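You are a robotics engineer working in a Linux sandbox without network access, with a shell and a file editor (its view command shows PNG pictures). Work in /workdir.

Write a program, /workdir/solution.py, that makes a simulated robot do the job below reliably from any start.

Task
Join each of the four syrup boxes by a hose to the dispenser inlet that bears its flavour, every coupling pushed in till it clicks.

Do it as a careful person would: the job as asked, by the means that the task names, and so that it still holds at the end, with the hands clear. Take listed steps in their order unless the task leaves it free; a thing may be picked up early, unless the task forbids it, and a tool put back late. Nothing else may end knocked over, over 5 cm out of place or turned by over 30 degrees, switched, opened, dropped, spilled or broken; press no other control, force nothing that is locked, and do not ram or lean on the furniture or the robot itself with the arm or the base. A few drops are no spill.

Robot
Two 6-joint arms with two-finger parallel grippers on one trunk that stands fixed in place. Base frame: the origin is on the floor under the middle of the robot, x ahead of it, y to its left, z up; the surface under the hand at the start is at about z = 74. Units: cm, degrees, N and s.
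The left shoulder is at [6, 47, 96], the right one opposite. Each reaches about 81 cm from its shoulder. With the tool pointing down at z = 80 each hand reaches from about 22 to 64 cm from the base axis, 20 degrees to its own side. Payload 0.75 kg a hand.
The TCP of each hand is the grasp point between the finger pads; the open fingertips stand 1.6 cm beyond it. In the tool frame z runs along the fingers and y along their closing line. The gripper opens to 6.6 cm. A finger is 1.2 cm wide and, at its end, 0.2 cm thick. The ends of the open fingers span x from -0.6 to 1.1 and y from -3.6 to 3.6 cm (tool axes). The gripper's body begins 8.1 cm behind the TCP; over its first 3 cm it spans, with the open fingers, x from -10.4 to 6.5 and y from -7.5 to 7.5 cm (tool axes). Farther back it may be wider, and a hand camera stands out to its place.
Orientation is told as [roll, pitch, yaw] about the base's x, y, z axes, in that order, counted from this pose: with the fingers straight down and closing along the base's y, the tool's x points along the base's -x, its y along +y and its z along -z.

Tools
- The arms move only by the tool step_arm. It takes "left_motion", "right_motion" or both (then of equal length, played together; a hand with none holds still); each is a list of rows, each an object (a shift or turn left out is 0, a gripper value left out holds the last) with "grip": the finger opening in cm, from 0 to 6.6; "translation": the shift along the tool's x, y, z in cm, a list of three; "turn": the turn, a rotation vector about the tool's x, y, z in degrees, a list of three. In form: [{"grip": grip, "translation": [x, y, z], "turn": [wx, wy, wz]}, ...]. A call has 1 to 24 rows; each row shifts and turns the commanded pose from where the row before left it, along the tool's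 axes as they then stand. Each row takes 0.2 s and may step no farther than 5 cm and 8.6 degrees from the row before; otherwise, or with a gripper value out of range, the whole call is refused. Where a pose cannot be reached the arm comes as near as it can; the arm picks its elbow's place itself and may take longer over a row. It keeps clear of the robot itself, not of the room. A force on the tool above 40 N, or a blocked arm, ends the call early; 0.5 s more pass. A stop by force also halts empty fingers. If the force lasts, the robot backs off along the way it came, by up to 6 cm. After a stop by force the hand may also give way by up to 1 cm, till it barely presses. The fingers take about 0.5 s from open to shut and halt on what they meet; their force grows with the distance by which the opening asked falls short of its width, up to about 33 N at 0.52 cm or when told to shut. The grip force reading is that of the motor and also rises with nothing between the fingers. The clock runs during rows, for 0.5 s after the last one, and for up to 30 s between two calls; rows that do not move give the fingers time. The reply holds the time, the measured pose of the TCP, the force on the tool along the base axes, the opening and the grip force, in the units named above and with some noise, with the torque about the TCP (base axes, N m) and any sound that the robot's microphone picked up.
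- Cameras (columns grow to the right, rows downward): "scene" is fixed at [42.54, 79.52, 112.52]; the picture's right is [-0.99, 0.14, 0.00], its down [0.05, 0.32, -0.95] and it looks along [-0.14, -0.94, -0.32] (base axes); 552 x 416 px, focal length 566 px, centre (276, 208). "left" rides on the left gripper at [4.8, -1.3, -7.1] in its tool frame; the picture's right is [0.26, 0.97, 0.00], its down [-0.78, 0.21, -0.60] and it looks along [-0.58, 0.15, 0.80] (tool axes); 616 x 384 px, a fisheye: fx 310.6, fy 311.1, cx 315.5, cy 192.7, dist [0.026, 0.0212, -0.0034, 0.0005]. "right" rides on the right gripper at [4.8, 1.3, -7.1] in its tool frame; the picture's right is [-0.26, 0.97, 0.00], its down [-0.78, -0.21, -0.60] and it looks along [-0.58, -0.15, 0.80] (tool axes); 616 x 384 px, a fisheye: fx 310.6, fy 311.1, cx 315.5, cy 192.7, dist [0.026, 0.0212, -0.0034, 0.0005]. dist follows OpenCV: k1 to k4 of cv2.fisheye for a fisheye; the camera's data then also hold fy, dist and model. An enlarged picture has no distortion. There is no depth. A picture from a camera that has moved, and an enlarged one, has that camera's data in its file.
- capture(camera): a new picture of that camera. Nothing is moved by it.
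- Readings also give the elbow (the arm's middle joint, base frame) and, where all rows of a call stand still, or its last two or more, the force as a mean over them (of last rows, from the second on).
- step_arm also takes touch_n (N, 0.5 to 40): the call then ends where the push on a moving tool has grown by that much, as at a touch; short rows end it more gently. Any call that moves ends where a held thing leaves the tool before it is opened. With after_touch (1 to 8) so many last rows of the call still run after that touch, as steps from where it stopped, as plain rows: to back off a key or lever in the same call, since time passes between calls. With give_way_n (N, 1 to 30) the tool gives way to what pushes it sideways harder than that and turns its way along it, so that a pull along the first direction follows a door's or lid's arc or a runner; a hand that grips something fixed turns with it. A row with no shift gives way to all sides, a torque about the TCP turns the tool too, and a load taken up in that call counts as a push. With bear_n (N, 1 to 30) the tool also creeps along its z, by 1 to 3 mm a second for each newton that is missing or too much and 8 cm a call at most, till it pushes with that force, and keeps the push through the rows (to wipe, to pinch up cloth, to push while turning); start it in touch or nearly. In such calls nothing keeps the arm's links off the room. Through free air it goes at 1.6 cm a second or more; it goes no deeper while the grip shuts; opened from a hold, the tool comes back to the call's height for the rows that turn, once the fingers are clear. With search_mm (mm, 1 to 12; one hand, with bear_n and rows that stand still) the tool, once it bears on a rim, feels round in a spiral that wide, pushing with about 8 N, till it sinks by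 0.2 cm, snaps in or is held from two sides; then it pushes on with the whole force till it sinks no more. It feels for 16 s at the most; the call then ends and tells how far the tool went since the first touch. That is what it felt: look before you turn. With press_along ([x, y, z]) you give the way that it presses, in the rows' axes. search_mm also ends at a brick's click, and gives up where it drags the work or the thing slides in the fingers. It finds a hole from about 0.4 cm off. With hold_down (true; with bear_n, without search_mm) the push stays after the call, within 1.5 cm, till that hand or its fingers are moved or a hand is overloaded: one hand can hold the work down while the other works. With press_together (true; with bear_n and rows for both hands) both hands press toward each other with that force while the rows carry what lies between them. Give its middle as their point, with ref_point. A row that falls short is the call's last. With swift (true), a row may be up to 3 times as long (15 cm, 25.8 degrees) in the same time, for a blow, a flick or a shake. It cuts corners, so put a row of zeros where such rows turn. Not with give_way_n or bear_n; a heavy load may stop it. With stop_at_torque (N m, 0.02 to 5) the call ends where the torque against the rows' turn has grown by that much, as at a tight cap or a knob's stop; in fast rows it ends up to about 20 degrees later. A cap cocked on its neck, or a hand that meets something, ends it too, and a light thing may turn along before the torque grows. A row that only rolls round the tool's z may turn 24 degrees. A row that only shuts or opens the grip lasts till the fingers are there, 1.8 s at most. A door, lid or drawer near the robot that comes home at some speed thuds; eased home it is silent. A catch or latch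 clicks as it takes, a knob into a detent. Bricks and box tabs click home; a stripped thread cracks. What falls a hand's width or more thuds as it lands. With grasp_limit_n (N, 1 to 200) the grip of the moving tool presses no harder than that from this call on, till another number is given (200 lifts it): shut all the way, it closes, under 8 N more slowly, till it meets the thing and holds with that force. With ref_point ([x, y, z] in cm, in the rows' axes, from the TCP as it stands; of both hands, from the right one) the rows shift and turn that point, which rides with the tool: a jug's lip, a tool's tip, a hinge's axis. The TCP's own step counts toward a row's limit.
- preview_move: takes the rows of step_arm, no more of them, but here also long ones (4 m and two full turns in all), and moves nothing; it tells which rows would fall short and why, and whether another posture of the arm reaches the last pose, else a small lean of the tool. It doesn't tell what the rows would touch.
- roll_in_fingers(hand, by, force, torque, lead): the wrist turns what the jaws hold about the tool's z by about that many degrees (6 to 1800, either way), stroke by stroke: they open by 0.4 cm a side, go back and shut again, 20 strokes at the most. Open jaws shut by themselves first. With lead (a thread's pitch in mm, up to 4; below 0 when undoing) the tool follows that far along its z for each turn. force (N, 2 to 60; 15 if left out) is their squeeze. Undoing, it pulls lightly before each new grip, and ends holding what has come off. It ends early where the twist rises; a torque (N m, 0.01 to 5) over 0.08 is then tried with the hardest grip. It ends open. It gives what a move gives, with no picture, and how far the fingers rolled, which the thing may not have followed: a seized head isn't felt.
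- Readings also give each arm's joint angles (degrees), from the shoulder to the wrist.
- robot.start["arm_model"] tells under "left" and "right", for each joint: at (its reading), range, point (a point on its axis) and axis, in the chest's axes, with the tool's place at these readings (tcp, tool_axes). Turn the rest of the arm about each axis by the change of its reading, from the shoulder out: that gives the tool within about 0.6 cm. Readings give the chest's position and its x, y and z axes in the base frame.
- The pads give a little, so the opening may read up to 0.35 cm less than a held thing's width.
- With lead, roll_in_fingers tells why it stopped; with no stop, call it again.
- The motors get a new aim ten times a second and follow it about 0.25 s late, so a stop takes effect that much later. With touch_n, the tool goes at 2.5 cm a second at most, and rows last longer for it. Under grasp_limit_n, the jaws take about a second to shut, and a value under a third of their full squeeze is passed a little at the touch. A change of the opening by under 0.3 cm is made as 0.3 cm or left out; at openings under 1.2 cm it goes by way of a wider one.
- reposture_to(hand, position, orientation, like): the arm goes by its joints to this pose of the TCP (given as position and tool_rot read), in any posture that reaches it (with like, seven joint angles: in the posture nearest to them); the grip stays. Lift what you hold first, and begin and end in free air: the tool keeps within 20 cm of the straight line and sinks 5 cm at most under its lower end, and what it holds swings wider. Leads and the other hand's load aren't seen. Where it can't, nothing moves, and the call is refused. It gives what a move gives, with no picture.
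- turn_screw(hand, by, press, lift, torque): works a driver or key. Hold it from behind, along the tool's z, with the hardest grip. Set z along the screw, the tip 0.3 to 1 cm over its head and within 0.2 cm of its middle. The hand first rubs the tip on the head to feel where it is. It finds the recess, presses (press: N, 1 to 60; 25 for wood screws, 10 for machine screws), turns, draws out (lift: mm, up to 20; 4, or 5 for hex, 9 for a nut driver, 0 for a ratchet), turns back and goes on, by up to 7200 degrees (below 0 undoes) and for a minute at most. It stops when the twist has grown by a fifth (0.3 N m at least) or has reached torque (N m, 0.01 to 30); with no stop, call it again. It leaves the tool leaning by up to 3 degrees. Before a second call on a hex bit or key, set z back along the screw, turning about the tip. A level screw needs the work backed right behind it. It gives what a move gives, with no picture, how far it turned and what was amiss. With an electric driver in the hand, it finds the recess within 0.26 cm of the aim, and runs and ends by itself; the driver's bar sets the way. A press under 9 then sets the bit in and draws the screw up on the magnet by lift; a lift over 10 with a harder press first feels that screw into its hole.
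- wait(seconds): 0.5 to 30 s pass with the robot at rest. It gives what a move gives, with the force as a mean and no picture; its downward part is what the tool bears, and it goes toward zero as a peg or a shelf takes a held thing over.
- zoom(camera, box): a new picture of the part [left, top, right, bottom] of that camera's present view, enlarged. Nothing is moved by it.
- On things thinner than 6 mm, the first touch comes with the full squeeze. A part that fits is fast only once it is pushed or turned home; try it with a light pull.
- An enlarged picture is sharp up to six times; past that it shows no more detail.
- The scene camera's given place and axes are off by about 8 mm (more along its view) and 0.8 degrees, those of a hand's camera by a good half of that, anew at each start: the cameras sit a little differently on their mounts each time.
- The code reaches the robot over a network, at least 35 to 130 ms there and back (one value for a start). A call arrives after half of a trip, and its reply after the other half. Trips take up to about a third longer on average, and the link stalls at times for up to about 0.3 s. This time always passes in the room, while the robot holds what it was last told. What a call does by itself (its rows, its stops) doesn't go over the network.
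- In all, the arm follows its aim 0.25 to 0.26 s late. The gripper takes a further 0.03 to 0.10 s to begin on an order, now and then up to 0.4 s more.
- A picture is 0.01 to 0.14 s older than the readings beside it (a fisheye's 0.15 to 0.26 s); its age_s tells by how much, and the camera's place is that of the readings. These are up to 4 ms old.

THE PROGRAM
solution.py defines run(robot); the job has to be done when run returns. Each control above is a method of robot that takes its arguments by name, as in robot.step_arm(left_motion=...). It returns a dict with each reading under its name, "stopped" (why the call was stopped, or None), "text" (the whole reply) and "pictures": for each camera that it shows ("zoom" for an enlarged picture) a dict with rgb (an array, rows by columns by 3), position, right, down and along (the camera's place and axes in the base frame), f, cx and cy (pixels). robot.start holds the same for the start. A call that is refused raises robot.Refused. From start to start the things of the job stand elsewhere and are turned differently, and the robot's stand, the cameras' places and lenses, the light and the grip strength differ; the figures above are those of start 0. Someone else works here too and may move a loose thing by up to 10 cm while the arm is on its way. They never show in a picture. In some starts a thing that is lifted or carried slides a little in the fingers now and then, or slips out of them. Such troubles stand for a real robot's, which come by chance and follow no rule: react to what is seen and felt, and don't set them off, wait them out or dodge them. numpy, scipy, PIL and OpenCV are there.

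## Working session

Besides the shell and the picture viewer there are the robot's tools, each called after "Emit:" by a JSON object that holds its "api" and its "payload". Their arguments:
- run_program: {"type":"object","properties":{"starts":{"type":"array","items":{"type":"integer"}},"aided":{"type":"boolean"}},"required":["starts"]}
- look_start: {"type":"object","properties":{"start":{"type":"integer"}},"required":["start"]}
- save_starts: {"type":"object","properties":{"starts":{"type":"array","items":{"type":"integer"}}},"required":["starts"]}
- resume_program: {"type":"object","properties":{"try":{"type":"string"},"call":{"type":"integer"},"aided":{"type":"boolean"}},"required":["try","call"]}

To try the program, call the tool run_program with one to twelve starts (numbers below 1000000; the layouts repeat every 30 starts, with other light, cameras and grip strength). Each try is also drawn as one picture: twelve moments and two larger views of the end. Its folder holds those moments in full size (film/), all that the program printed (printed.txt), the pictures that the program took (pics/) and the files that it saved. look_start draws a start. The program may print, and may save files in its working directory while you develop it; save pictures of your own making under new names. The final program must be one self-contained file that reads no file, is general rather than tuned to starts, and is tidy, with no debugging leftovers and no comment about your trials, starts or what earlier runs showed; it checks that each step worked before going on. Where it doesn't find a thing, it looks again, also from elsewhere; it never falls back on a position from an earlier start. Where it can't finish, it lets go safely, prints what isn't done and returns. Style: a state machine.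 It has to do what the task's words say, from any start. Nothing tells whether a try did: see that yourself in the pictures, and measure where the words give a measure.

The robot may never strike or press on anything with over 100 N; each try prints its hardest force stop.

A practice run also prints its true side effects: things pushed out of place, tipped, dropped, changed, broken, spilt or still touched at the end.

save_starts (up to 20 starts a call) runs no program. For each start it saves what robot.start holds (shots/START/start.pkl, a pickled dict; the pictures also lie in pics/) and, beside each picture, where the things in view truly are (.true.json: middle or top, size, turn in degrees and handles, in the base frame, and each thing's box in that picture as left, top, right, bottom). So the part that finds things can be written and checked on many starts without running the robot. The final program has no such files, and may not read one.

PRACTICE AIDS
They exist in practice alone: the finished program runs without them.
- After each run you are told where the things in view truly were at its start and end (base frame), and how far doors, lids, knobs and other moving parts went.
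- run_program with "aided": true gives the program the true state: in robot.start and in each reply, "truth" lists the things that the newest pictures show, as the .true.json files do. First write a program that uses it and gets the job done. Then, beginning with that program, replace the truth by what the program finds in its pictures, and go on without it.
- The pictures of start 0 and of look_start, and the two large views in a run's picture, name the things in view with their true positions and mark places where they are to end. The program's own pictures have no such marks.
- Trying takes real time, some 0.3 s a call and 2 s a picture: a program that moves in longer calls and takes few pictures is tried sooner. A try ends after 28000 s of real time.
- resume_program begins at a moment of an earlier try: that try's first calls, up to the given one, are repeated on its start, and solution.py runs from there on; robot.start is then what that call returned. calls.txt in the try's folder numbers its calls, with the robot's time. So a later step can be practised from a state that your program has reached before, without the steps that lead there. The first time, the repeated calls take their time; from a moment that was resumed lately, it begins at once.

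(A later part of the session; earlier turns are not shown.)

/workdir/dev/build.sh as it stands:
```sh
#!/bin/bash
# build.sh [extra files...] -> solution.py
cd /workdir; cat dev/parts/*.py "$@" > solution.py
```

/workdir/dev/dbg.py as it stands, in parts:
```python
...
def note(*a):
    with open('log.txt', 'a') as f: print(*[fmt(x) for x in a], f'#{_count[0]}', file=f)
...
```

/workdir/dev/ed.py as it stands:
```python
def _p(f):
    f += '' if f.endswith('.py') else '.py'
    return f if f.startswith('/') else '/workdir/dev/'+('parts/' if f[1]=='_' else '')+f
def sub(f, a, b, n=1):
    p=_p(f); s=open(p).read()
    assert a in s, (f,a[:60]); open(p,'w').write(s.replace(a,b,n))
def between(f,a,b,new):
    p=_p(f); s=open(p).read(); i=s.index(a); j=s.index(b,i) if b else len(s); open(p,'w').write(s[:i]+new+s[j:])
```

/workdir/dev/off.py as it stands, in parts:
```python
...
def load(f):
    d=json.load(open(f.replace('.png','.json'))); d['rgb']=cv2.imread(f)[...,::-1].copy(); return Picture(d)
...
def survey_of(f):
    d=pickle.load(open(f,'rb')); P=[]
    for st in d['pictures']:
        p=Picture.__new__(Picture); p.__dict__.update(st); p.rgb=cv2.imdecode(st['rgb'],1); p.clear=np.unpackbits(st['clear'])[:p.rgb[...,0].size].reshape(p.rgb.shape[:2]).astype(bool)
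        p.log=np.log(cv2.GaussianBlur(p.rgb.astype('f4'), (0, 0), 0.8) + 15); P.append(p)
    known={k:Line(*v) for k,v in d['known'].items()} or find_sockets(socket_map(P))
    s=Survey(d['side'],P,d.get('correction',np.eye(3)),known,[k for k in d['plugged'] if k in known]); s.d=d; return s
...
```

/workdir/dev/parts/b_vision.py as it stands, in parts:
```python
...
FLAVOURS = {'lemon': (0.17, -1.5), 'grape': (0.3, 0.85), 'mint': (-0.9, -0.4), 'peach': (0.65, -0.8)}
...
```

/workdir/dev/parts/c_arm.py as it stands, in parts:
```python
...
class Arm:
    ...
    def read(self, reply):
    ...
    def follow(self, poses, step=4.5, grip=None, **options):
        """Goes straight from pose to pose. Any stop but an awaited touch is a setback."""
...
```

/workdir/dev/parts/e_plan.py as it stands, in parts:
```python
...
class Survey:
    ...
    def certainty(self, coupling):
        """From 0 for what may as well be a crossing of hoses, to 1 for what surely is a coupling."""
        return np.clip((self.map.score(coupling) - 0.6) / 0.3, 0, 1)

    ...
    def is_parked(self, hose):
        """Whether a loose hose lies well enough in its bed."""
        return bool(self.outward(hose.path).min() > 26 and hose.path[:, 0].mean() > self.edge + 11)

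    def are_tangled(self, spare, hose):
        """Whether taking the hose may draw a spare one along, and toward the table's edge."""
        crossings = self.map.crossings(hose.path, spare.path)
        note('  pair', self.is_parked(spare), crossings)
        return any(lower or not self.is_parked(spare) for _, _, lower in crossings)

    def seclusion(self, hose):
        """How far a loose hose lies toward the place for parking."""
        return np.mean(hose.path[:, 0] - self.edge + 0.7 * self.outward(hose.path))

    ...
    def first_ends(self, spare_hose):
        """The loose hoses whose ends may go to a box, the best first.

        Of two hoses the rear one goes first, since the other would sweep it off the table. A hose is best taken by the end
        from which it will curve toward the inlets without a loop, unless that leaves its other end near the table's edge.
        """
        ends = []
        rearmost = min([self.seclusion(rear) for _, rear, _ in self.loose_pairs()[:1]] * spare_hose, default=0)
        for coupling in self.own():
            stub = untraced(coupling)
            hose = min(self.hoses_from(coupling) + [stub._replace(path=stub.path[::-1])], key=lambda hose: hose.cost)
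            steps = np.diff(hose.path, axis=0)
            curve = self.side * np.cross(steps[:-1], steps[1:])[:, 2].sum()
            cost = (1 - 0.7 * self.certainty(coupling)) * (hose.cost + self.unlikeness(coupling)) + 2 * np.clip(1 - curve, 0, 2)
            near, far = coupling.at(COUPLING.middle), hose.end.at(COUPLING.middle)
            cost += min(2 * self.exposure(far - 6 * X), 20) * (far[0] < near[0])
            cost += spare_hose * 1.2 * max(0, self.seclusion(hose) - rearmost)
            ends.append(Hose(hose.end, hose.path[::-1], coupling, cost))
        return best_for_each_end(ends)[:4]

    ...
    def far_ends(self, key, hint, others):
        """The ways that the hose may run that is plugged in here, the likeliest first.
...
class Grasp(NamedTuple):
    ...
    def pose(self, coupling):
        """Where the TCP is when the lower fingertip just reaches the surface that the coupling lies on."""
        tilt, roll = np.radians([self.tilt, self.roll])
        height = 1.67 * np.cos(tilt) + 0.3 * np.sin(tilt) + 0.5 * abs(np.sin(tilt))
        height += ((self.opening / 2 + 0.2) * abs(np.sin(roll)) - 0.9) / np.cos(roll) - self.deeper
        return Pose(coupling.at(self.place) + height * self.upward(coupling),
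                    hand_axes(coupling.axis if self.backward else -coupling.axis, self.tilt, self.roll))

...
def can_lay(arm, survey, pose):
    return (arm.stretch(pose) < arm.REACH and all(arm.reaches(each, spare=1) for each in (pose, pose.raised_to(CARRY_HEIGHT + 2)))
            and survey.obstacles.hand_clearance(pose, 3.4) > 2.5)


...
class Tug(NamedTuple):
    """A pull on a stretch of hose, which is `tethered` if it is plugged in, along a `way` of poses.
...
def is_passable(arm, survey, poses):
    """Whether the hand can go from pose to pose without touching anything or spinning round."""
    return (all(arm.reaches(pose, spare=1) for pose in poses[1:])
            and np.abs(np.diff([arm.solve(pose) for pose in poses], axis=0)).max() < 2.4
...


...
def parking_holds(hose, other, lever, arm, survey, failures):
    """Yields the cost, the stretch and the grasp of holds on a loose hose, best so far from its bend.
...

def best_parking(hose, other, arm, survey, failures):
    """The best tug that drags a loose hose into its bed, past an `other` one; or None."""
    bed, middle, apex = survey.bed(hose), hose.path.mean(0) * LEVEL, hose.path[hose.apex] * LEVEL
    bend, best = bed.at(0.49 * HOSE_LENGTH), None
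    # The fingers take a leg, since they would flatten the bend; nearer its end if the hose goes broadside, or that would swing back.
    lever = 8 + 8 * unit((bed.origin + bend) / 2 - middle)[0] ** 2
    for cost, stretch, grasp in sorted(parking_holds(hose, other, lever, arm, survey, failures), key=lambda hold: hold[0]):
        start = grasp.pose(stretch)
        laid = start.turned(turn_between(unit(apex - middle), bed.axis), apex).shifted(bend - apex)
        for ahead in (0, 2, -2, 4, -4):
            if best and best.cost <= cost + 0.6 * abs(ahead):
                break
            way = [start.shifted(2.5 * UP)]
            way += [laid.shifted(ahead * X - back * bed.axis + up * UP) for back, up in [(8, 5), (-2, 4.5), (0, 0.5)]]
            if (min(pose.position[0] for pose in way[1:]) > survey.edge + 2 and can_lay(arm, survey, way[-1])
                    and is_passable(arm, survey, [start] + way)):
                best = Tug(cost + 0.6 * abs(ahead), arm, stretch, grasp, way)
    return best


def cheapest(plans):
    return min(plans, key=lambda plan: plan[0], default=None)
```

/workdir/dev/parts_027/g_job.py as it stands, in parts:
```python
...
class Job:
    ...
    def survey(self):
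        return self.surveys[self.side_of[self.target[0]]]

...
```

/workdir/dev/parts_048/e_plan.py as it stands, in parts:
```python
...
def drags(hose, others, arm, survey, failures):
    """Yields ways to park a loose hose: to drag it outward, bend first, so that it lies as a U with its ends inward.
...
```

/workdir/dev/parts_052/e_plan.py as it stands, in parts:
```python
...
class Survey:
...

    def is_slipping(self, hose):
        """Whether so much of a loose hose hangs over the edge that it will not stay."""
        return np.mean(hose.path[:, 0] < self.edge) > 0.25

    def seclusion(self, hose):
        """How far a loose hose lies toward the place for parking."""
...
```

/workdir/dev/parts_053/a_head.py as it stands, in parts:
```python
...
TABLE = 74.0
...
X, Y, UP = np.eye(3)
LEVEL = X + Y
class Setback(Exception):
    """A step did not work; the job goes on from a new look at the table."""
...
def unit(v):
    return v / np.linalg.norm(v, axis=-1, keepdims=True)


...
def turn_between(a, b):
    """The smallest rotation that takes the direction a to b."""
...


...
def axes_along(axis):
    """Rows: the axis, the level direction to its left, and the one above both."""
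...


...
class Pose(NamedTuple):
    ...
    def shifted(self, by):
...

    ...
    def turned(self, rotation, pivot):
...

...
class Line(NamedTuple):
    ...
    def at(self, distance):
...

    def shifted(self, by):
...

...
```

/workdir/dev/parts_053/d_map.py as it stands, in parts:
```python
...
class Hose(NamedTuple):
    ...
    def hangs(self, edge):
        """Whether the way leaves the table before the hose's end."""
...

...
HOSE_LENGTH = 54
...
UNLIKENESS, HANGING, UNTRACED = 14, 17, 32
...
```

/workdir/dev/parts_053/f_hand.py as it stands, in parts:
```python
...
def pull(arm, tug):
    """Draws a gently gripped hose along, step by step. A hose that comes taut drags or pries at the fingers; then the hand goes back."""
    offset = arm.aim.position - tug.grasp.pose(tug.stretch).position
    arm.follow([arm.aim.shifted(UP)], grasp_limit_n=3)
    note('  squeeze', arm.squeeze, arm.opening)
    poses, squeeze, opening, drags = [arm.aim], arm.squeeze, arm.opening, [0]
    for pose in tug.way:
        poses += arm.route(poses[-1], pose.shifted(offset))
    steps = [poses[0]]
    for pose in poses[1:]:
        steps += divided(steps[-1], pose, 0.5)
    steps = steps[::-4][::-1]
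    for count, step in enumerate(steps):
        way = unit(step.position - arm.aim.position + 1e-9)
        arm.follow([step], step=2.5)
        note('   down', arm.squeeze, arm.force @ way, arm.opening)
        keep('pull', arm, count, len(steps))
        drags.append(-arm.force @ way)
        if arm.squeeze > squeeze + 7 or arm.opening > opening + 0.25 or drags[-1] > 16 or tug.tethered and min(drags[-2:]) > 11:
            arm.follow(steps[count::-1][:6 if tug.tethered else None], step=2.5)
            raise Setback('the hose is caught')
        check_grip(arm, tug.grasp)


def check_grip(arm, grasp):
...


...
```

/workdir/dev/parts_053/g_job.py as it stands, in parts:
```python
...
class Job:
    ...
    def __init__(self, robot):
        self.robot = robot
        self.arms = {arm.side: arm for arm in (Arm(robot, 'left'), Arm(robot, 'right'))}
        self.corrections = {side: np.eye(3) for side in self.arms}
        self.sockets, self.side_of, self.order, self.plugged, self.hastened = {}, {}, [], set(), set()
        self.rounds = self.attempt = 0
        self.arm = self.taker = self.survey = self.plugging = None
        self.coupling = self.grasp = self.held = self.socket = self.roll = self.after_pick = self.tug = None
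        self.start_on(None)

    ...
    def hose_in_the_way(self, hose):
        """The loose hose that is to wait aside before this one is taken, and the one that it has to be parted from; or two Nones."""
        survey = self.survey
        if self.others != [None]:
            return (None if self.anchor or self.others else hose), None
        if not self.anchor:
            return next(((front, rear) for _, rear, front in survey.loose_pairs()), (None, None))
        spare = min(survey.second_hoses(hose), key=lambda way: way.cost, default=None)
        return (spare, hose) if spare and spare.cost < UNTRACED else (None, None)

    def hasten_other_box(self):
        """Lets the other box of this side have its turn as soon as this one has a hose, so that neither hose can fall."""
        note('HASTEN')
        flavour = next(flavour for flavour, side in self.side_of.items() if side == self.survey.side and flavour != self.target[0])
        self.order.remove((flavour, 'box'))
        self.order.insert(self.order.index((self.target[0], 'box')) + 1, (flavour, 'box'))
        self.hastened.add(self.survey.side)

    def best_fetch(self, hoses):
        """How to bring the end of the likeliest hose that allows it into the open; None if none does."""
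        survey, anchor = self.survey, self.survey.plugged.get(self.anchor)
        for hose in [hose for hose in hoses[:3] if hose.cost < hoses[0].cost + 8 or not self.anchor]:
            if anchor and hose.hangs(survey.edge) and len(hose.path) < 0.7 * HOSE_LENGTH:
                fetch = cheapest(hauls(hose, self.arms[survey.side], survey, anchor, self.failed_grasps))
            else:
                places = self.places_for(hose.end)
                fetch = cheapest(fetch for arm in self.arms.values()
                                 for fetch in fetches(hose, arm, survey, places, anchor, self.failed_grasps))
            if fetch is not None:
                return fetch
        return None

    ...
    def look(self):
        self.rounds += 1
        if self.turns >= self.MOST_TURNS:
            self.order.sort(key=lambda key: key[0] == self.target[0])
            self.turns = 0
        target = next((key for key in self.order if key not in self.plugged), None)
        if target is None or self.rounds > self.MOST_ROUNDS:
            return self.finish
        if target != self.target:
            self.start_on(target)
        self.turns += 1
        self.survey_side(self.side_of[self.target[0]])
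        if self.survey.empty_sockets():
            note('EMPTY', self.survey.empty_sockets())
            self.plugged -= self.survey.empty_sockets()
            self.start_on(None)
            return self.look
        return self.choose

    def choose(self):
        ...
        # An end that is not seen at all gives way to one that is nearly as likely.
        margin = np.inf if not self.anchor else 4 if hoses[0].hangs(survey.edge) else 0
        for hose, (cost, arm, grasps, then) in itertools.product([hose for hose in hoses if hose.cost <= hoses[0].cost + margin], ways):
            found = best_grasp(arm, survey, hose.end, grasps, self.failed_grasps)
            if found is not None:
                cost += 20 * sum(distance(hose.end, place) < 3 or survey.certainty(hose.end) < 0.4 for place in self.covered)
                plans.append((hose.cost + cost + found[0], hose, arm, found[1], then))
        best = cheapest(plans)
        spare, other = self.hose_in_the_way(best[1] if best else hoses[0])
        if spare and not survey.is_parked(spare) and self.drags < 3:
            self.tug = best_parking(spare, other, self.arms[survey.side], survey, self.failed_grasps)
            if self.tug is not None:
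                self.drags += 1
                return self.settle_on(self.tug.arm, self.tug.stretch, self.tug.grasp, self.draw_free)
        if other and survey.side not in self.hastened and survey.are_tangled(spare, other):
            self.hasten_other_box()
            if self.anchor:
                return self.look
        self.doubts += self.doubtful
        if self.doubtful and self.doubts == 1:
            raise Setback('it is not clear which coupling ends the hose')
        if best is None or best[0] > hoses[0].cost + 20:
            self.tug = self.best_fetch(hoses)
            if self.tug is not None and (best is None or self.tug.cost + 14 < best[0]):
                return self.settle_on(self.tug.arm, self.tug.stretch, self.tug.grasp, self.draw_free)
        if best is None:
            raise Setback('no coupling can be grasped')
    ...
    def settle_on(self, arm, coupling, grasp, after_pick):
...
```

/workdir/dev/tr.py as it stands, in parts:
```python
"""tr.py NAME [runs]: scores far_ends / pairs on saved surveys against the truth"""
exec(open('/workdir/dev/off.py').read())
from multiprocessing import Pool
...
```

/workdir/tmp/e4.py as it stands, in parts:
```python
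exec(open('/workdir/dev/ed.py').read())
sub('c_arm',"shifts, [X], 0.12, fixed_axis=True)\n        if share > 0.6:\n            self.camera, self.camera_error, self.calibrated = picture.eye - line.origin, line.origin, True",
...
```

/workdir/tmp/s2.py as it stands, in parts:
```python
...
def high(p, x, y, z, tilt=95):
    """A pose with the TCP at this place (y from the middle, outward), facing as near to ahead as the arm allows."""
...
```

View /workdir/tmp/v.png

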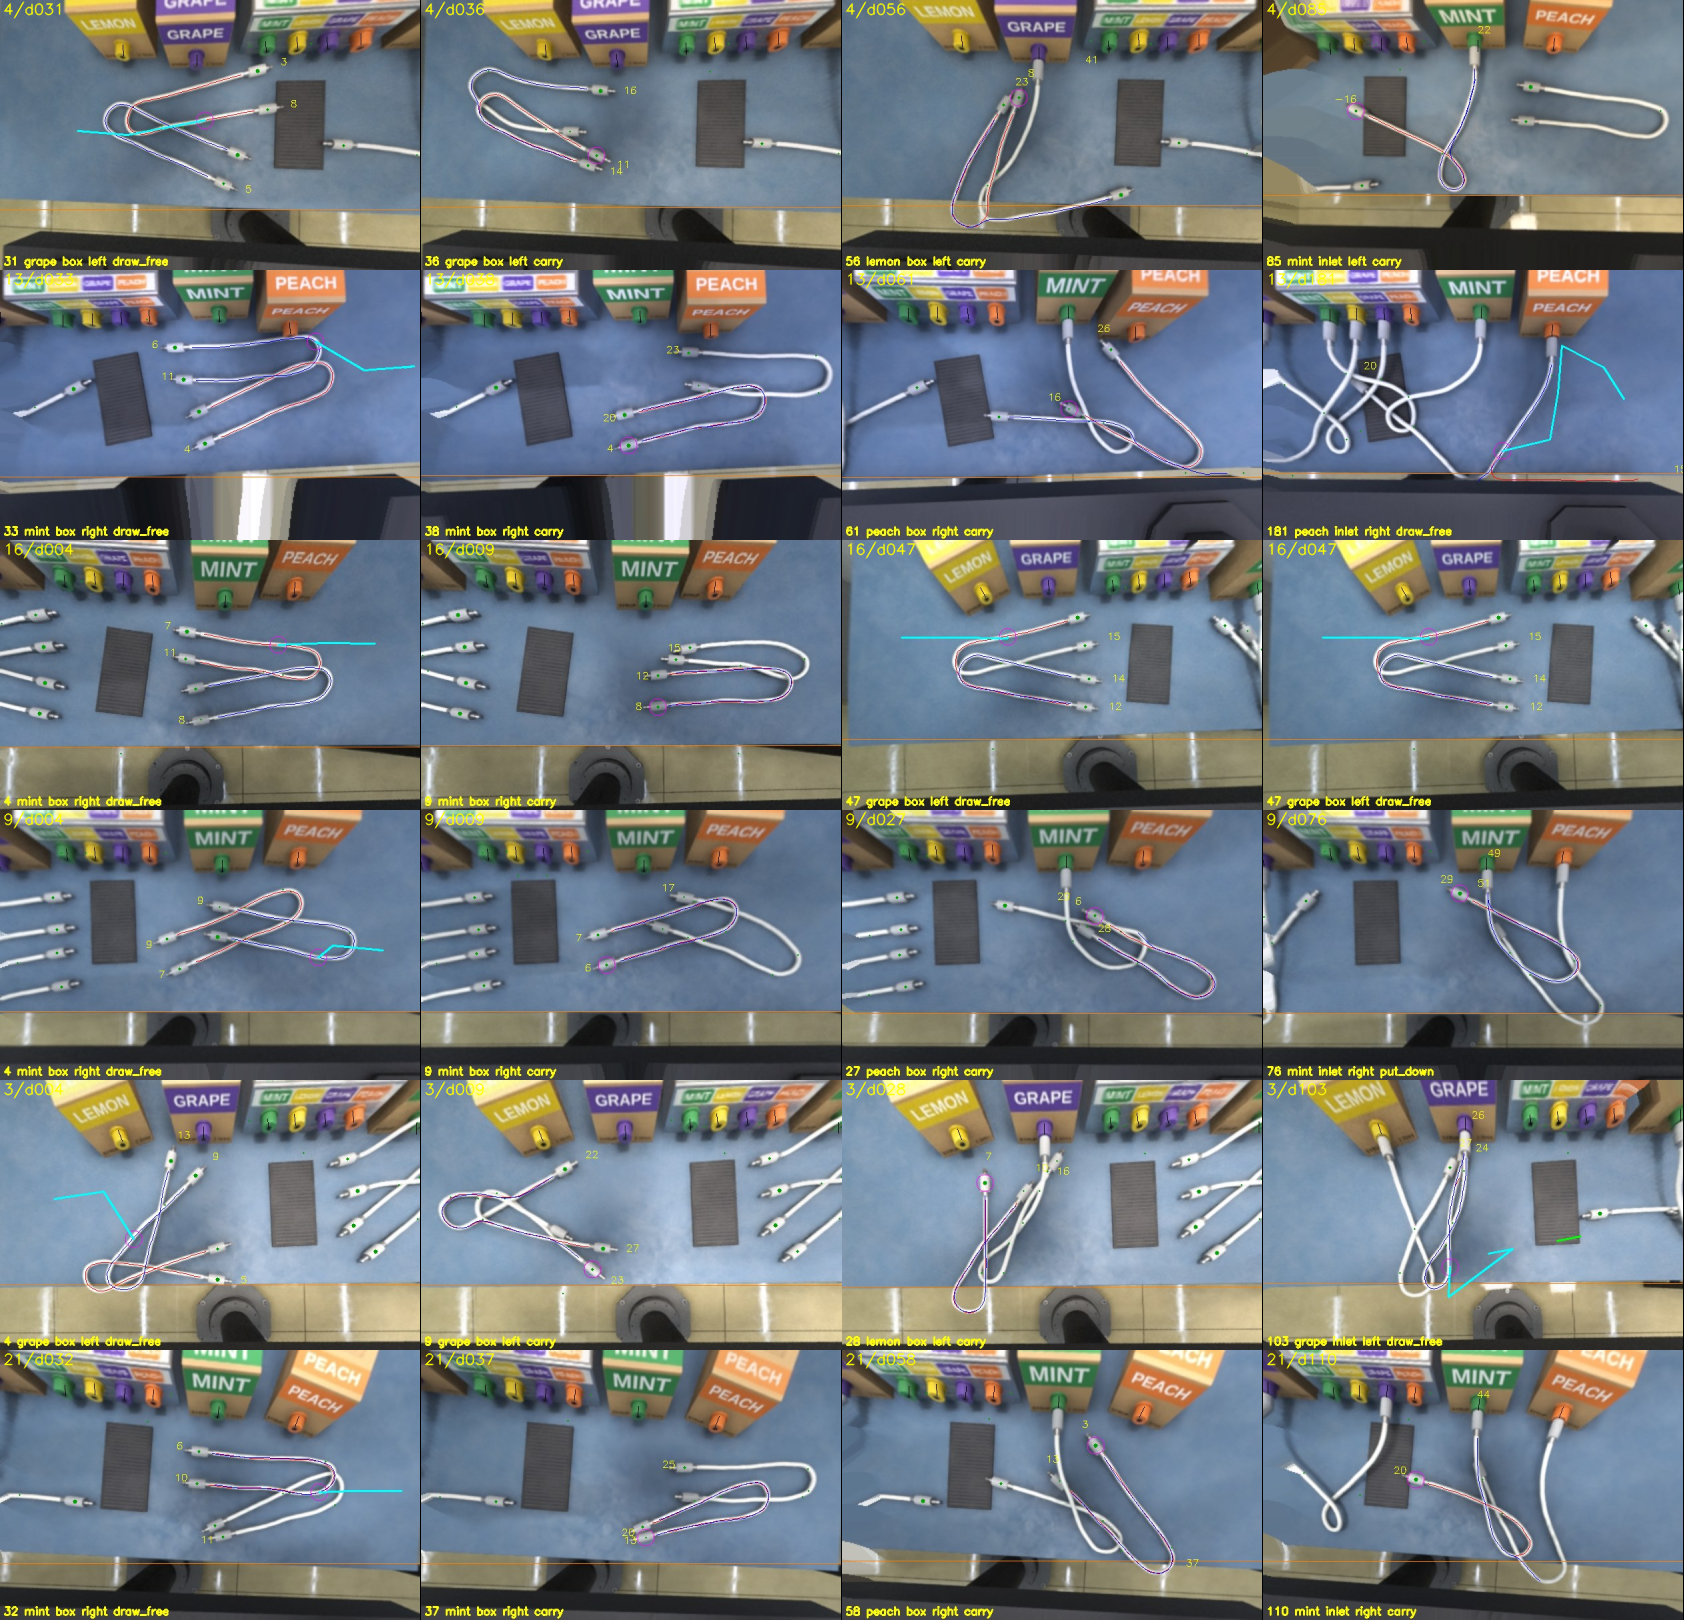

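```bash
cd /workdir; cat > tmp/e5.py <<'EOF'
exec(open('/workdir/dev/ed.py').read())
between('e_plan','def best_parking(','def cheapest(','''def parking_ways(start, hose, lifted, survey):
    """Yields the ways on which the hand may take a loose hose from this pose into its bed, the best first.

    A `lifted` hose is swung aside as it comes down, so that each of its ends lands on its own side.
    """
    bed, apex = survey.bed(hose), hose.path[hose.apex] * LEVEL
    bend, left = bed.at(0.49 * HOSE_LENGTH), axes_along(bed.axis)[1]
    laid = start.turned(turn_between(unit(apex - hose.path.mean(0) * LEVEL), bed.axis), apex).shifted(bend - apex)
    across = left * np.sign(left @ (bend - laid.position))
    for ahead, height in [(0, 34), (0, 29), (2, 32), (-2, 32), (0, 24), (4, 27), (-4, 27)]:
        way = [start.shifted(2.5 * UP)] + [start.shifted((survey.edge + 14 - start.position[0]) * X + height * UP)] * lifted
        landing = [(22, 8, height), (17, 8, height - 8), (7, -2, 14)] if lifted else [(8, 0, 5)]
        yield way + [laid.shifted(ahead * X - back * bed.axis + aside * across + up * UP)
                     for back, aside, up in landing + [(-2, 0, 4.5), (0, 0, 0.5)]]


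def best_parking(hose, other, lifted, arm, survey, failures):
    """The best tug that brings a loose hose into its bed, past an `other` one; or None."""
    # The fingers take a leg, since they would flatten the bend; nearer its end if the hose goes broadside, or that would swing back.
    lever = 6 if lifted else 8 + 8 * unit(survey.bed(hose).at(HOSE_LENGTH / 4) - hose.path.mean(0) * LEVEL)[0] ** 2
    best = None
    for cost, stretch, grasp in sorted(parking_holds(hose, other, lever, arm, survey, failures), key=lambda hold: hold[0]):
        start = grasp.pose(stretch)
        for rank, way in enumerate(parking_ways(start, hose, lifted, survey)):
            if best and best.cost <= cost + 0.5 * rank:
                break
            if (min(pose.position[0] for pose in way[1:]) > survey.edge + 2 and can_lay(arm, survey, way[-1])
                    and is_passable(arm, survey, [start] + way)):
                best = Tug(cost + 0.5 * rank, arm, stretch, grasp, way, tethered=False)
    return best


''')
between('f_hand',"        if arm.squeeze > squeeze + 7","        check_grip(arm, tug.grasp)",'''        if arm.squeeze > squeeze + 7 or arm.opening > opening + 0.25 or drags[-1] > 16 or tug.tethered and min(drags[-2:]) > 11:
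            # A loose hose is not let go from on high.
            low = next((i for i in range(count, 0, -1) if tug.tethered or steps[i].position[2] < TABLE + 9), 0)
            arm.follow(steps[max(0, low - (5 if tug.tethered else 1)):count + 1][::-1], step=2.5)
            raise Setback('the hose is caught')
''')
sub('e_plan',"    def seclusion(self, hose):",'''    def is_slipping(self, hose):
        """Whether so much of a loose hose hangs over the edge that it will not stay."""
        return hose.cost < UNTRACED and np.sum(hose.path[:, 0] > self.edge) < 0.7 * HOSE_LENGTH

    def seclusion(self, hose):''')
sub('e_plan',"            cost += spare_hose * 1.2 * max(0, self.seclusion(hose) - rearmost)\n",
"            cost += spare_hose * 1.2 * max(0, self.seclusion(hose) - rearmost) - 25 * self.is_slipping(hose) * self.certainty(coupling)\n")
between('g_job',"    def hasten_other_box(self):","    def best_fetch(",'''    def make_detour(self, tangled):
        """Settles what goes before the usual order; returns whether this target has to wait for that.

        A hose that is tangled with a plugged one gets swept to the table's edge. It is seen to at once, as is
        done before the inlet, and if it does not come free it goes to its own box, so that it cannot fall.
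        """
        flavour, side = self.target[0], self.survey.side
        if not self.anchor:
            self.detour = [(flavour, 'box'), (flavour, 'inlet')] * tangled
            return False
        waits, self.detour = bool(self.detour), []
        if tangled and side not in self.hastened:
            note('HASTEN')
            self.hastened.add(side)
            self.detour = [(name, 'box') for name in FLAVOURS if self.side_of[name] == side]
        return waits or bool(self.detour)

''')
between('g_job',"        spare, other = self.hose_in_the_way(","        self.doubts += self.doubtful",'''        hose = best[1] if best else hoses[0]
        spare, other = self.hose_in_the_way(hose)
        tangled = bool(other) and survey.are_tangled(spare, other)
        lifted = tangled and bool(self.anchor)
        if spare and (lifted or not survey.is_parked(spare)) and self.drags < 3:
            self.tug = best_parking(spare, other, lifted, self.arms[survey.side], survey, self.failed_grasps)
            if self.tug is not None:
                self.drags += 1
                return self.settle_on(self.tug.arm, self.tug.stretch, self.tug.grasp, self.draw_free)
        if self.others == [None] and self.make_detour(tangled):
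            return self.look
''')
sub('g_job',"        survey = self.survey\n        if self.others != [None]:","        survey = self.survey\n        if not self.anchor and survey.is_slipping(hose):\n            return None, None\n        if self.others != [None]:")
sub('g_job',"target = next((key for key in self.order if","target = next((key for key in self.detour + self.order if")
sub('g_job',"            self.turns = 0\n","            self.detour, self.turns = [], 0\n")
sub('g_job',"self.sockets, self.side_of, self.order, self.plugged, self.hastened = {}, {}, [], set(), set()","self.sockets, self.side_of, self.plugged = {}, {}, set()\n        self.order, self.detour, self.hastened = [], [], set()")
EOF
python3 tmp/e5.py; dev/build.sh dev/dbg.py; export OMP_NUM_THREADS=1 OPENBLAS_NUM_THREADS=1; sed -i 's/j.target=d\[.target.\]/j.target=(d["target"][0] if "/" not in f[-3:] else 0,d["target"][1]); j.target=next(k for k in d["plugged"] if j.side_of[k[0]]==d["side"] and k[1]=="box")[:1]+("inlet",) if os.environ.get("INLET") else j.target/' dev/oc.py; INLET=1 SHOW="pair HASTEN" python3 dev/oc.py 053s4:55 053s13:60 053s9:26 053s3:27 053s21:57 053s20:63 048s50:140 048s46:53 | cut -c1-200; cp tmp/v.png tmp/v1.png;  SHOW="pair ends" python3 dev/oc.py 053s23:8 048s62:3 048s62:8 047s32:3 | cut -c1-200; python3 -c "
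import cv2,numpy as np
cv2.imwrite('/workdir/tmp/v.png',np.vstack([cv2.imread('/workdir/tmp/v1.png'),cv2.imread('/workdir/tmp/v.png')]))"
```

```text
053s4:55 3s
053s13:60 3s
053s9:26 4s
053s3:27 4s
053s21:57 3s
053s20:63 4s
048s50:140   pair False [(np.int64(21), np.int64(38), np.True_), (np.int64(29), np.int64(19), np.True_), (np.int64(38), np.int64(11), np.False_), (np.int64(47), np.int64(50), np.Tru tug 4.3 top 36 3s
048s46:53   pair False [(np.int64(24), np.int64(18), np.True_), (np.int64(32), np.int64(37), np.False_), (np.int64(43), np.int64(6), np.False_)] tug 9.5 top 36 4s
053s23:8   ends 12.1@[51.15 -6.68] 16.6@[46.56 -4.89] 20.6@[34.33 -1.07] 69.2@[61.01 -2.61]    pair False [] tug 0.7 top 7 2s
048s62:3   ends -5.7@[24.15 11.05] 17.2@[26.98 10.85] 22.0@[43.55  9.65] 26.4@[39.55  9.45]  2s
048s62:8   ends 4.8@[26.93  9.31] 16.4@[23.89  9.51] 24.2@[43.5   7.71] 27.9@[39.5   7.71]  2s
047s32:3   ends -13.4@[24.45 10.66] 15.1@[27.28 10.47] 22.3@[44.05  9.06] 26.5@[40.05  8.86]  2ssed: -e expression #1, char 56: unknown option to 's'
```

View /workdir/tmp/v.png

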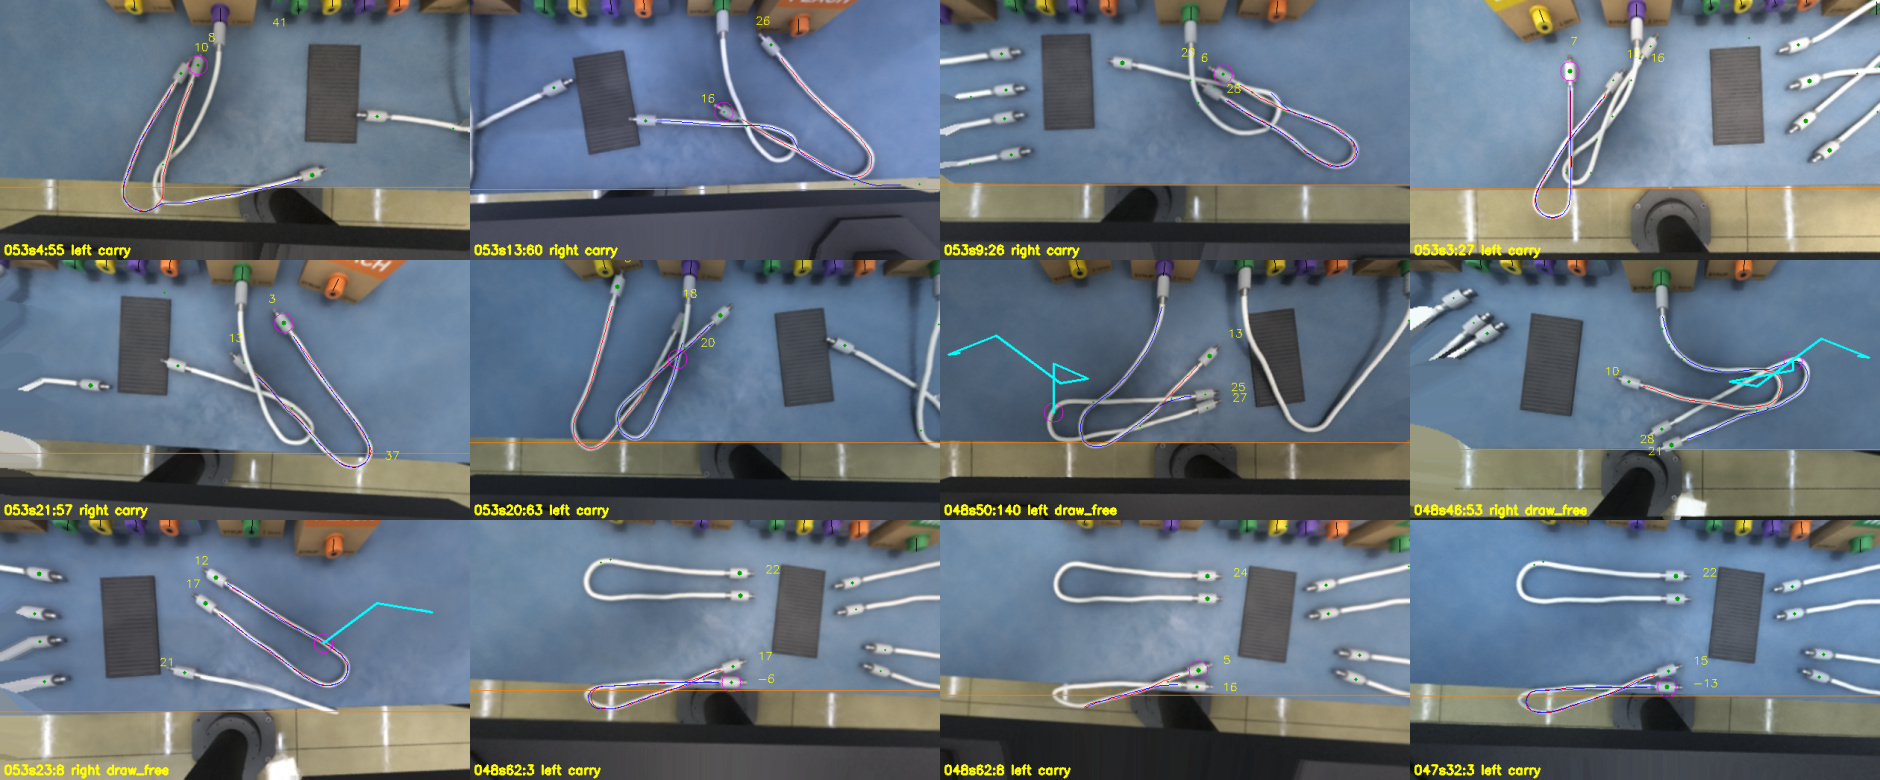

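```bash
cd /workdir; cat dev/tr.py | head -40; cat > tmp/hg.py <<'EOF'
exec(open('/workdir/dev/off.py').read())
from multiprocessing import Pool
note=lambda *a:None
def one(f):
    d=pickle.load(open(f,'rb')); t=d.get('target')
    if not d.get('truth') or not t or t[1]!='inlet' or (t[0],'box') not in d['plugged']: return
    try: s=survey_of(f)
    except Setback: return
    key=(t[0],'box'); p=s.plugged[key].at(2.85)
    H=sorted(((min(np.linalg.norm(c-p)+9*(c[2]<77.5) for c in h),i) for i,h in enumerate(d['truth']) if h))
    if not H or H[0][0]>6: return
    h=sorted(d['truth'][H[0][1]],key=lambda c:np.linalg.norm(c-p)+9*(c[2]<77.5)); far=h[1] if len(h)>1 else None
    if far is not None and far[2]>77.9: return
    hanging=far is None or far[2]<73
    side={fl:np.sign(s.sockets[fl,'box'].origin[1]-s.dispenser[1]) for fl in FLAVOURS}
    others=[(fl,'box') if (fl,'box') in s.keys else None for fl in FLAVOURS if side[fl]==d['side'] and fl!=t[0] and (fl,'inlet') not in s.keys]
    E=s.far_ends(key,None,others)
    if hanging: good=[e.hangs(s.edge) for e in E]
    else:
        off=p-min(h,key=lambda c:np.linalg.norm(c-p)); D=[np.linalg.norm((e.end.at(2.85)-far-off)[:2])+99*e.hangs(s.edge) for e in E]; good=[x<3.5 for x in D]
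    g=min([e.cost for e,k in zip(E,good) if k],default=99); b=min([e.cost for e,k in zip(E,good) if not k],default=99)
    hb=min([e.cost for e,k in zip(E,good) if not k and e.hangs(s.edge)],default=199)
    return f.split('runs/')[1].replace('_start','s').replace('/s',':')[:-4],hanging,round(b-g),round(hb-g)
F=sorted(glob.glob('/workdir/runs/05[0-3]*/s*.pkl'))
with Pool(2) as P: R=[r for r in P.map(one,F,4) if r]
pickle.dump(R,open(f'/workdir/tmp/hg_{sys.argv[1]}.pkl','wb'))
print('hanging',[(r[0],r[2]) for r in R if r[1]])
N=[r for r in R if not r[1]]; print(len(N),'wrong',sum(r[2]<0 for r in N),'doubt',sum(0<=r[2]<4 for r in N),'false hanging',[(r[0],r[3]) for r in N if r[3]<8])
EOF
export OMP_NUM_THREADS=1 OPENBLAS_NUM_THREADS=1; time python3 tmp/hg.py a
```

```text
"""tr.py NAME [runs]: scores far_ends / pairs on saved surveys against the truth"""
exec(open('/workdir/dev/off.py').read())
from multiprocessing import Pool
note=lambda *a:None
def one(f):
    try:
        d=pickle.load(open(f,'rb')); H=d.get('truth'); t=d.get('target')
        if not H or not t or t in d['plugged']: return None
        s=survey_of(f); side=s.side
        anchor=next((k for k in s.keys if k[0]==t[0]),None)
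        mid=s.dispenser[1]; side_of={k[0]:np.sign(l.origin[1]-mid) for k,l in s.sockets.items() if k[1]=='box'}
        if side_of[t[0]]!=side: return None
        begun={k[0] for k in s.keys}|{t[0]}; spare=any(v==side and k not in begun for k,v in side_of.items())
        flat=lambda a,b:np.linalg.norm((a-b)[:2])
        if anchor:
            p=s.plugged[anchor].at(2.85); h=min(H,key=lambda h:min([np.linalg.norm(c-p) for c in h]+[99]))
            if len(h)!=2: return None
            F=max(h,key=lambda c:np.linalg.norm(c-p))
            if F[2]<74: return None
            E=s.far_ends(anchor,None,spare); ok=[flat(e.end.at(2.85),F)<4 for e in E]
            g=min([e.cost for e,o in zip(E,ok) if o]+[99]); b=min([e.cost for e,o in zip(E,ok) if not o]+[99])
            return f,'far',b-g
        if not spare or not hasattr(s,'loose_pairs'): return None
        L=[h for h in H if len(h)==2 and all(74<c[2]<77.5 for c in h) and side*(np.mean(h,0)[1]-mid)>0]
        if len(L)!=2: return None
        def right(h): return any(max(flat(h.start.at(2.85),a),flat(h.end.at(2.85),b))<3.2 for t in L for a,b in (t,t[::-1]))
        E=s.loose_pairs(); ok=[right(a) and right(b) for _,a,b in E]
        g=min([e[0] for e,o in zip(E,ok) if o]+[99]); b=min([e[0] for e,o in zip(E,ok) if not o]+[99])
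        return f,'pair',b-g
    except Exception as e: return f,'err '+repr(e)[:60],0
if __name__=='__main__':
    name=sys.argv[1]
    if len(sys.argv)>2 and sys.argv[2].endswith('.pkl'): fs=[r[0] for r in pickle.load(open('/workdir/tmp/'+sys.argv[2],'rb')) if r[2]<float(sys.argv[3]) and (len(sys.argv)<5 or r[1]==sys.argv[4])]
    else: fs=sorted(f for r in sys.argv[2:] for f in glob.glob(f'/workdir/runs/{r}*/s*.pkl'))
    with Pool(2) as P: R=[r for r in P.map(one,fs,4) if r]
    pickle.dump(R,open(f'/workdir/tmp/{name}.pkl','wb'))
    for kind in sorted({r[1] for r in R}):
        m=np.array([r[2] for r in R if r[1]==kind]); print(kind,len(m),'wrong',(m<=0).sum(),'<4',(m<4).sum(),'<8',(m<8).sum())
        print('  ',' '.join(f"{r[0].split('/')[-2].replace('_start','s')}:{int(r[0][-7:-4])}({r[2]:.0f})" for r in R if r[1]==kind and r[2]<3))
hanging [('051s37:002', 22), ('051s37:007', 21), ('052s10:064', 15), ('052s10:069', 8), ('052s10:074', 6), ('052s10:079', -2), ('052s10:080', 11), ('052s10:085', 6), ('052s10:090', 5), ('052s10:095', 2), ('052s10:241', 16), ('052s10:246', 10), ('052s10:251', 4), ('052s10:253', 0), ('052s19:083', 9), ('052s19:111', 8), ('052s20:089', 27), ('052s9:070', 27)]
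157 wrong 14 doubt 15 false hanging [('052s10:110', -59), ('052s10:129', 7), ('052s10:134', 4), ('052s10:140', -1), ('052s13:106', 1), ('052s16:077', 5), ('052s19:221', 0), ('053s13:160', 6), ('053s13:180', -83), ('053s23:055', -1), ('053s23:056', -2), ('053s3:101', -3), ('053s3:102', 1), ('053s3:185', -3), ('053s3:205', -1), ('053s3:210', 6), ('053s3:215', 2), ('053s3:220', -1), ('053s3:245', 0), ('053s3:255', 3), ('053s3:260', 7), ('053s3:266', -3), ('053s3:271', 6), ('053s3:276', 5), ('053s9:157', -11), ('053s9:167', 4)]
real	2m58.565s
user	5m45.151s
sys	0m4.693s
```

```bash
cd /workdir; export OMP_NUM_THREADS=1 OPENBLAS_NUM_THREADS=1; python3 - <<'EOF'
import pickle
R=pickle.load(open('/workdir/tmp/hg_a.pkl','rb')); print([(r[0],r[2]) for r in R if not r[1] and r[2]<4 and r[3]>r[2]])
EOF
SHOW=none python3 dev/oc.py 052s10:110 052s10:140 052s13:106 052s19:221 053s23:55 053s3:101 053s3:205 053s9:157 052s10:79 052s10:95 053s3:185 053s3:245 >/dev/null
```

```text
[('051s37:021', -1), ('052s10:110', -60), ('052s10:128', 1), ('052s10:129', 1), ('052s13:112', 3), ('053s13:180', -84), ('053s3:102', -2), ('053s3:220', -2), ('053s3:266', -5), ('053s3:276', 2), ('053s4:105', 3), ('053s4:110', 0), ('053s9:085', 0), ('053s9:091', 3), ('053s9:156', 0), ('053s9:167', -4), ('053s9:172', 1)]
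```

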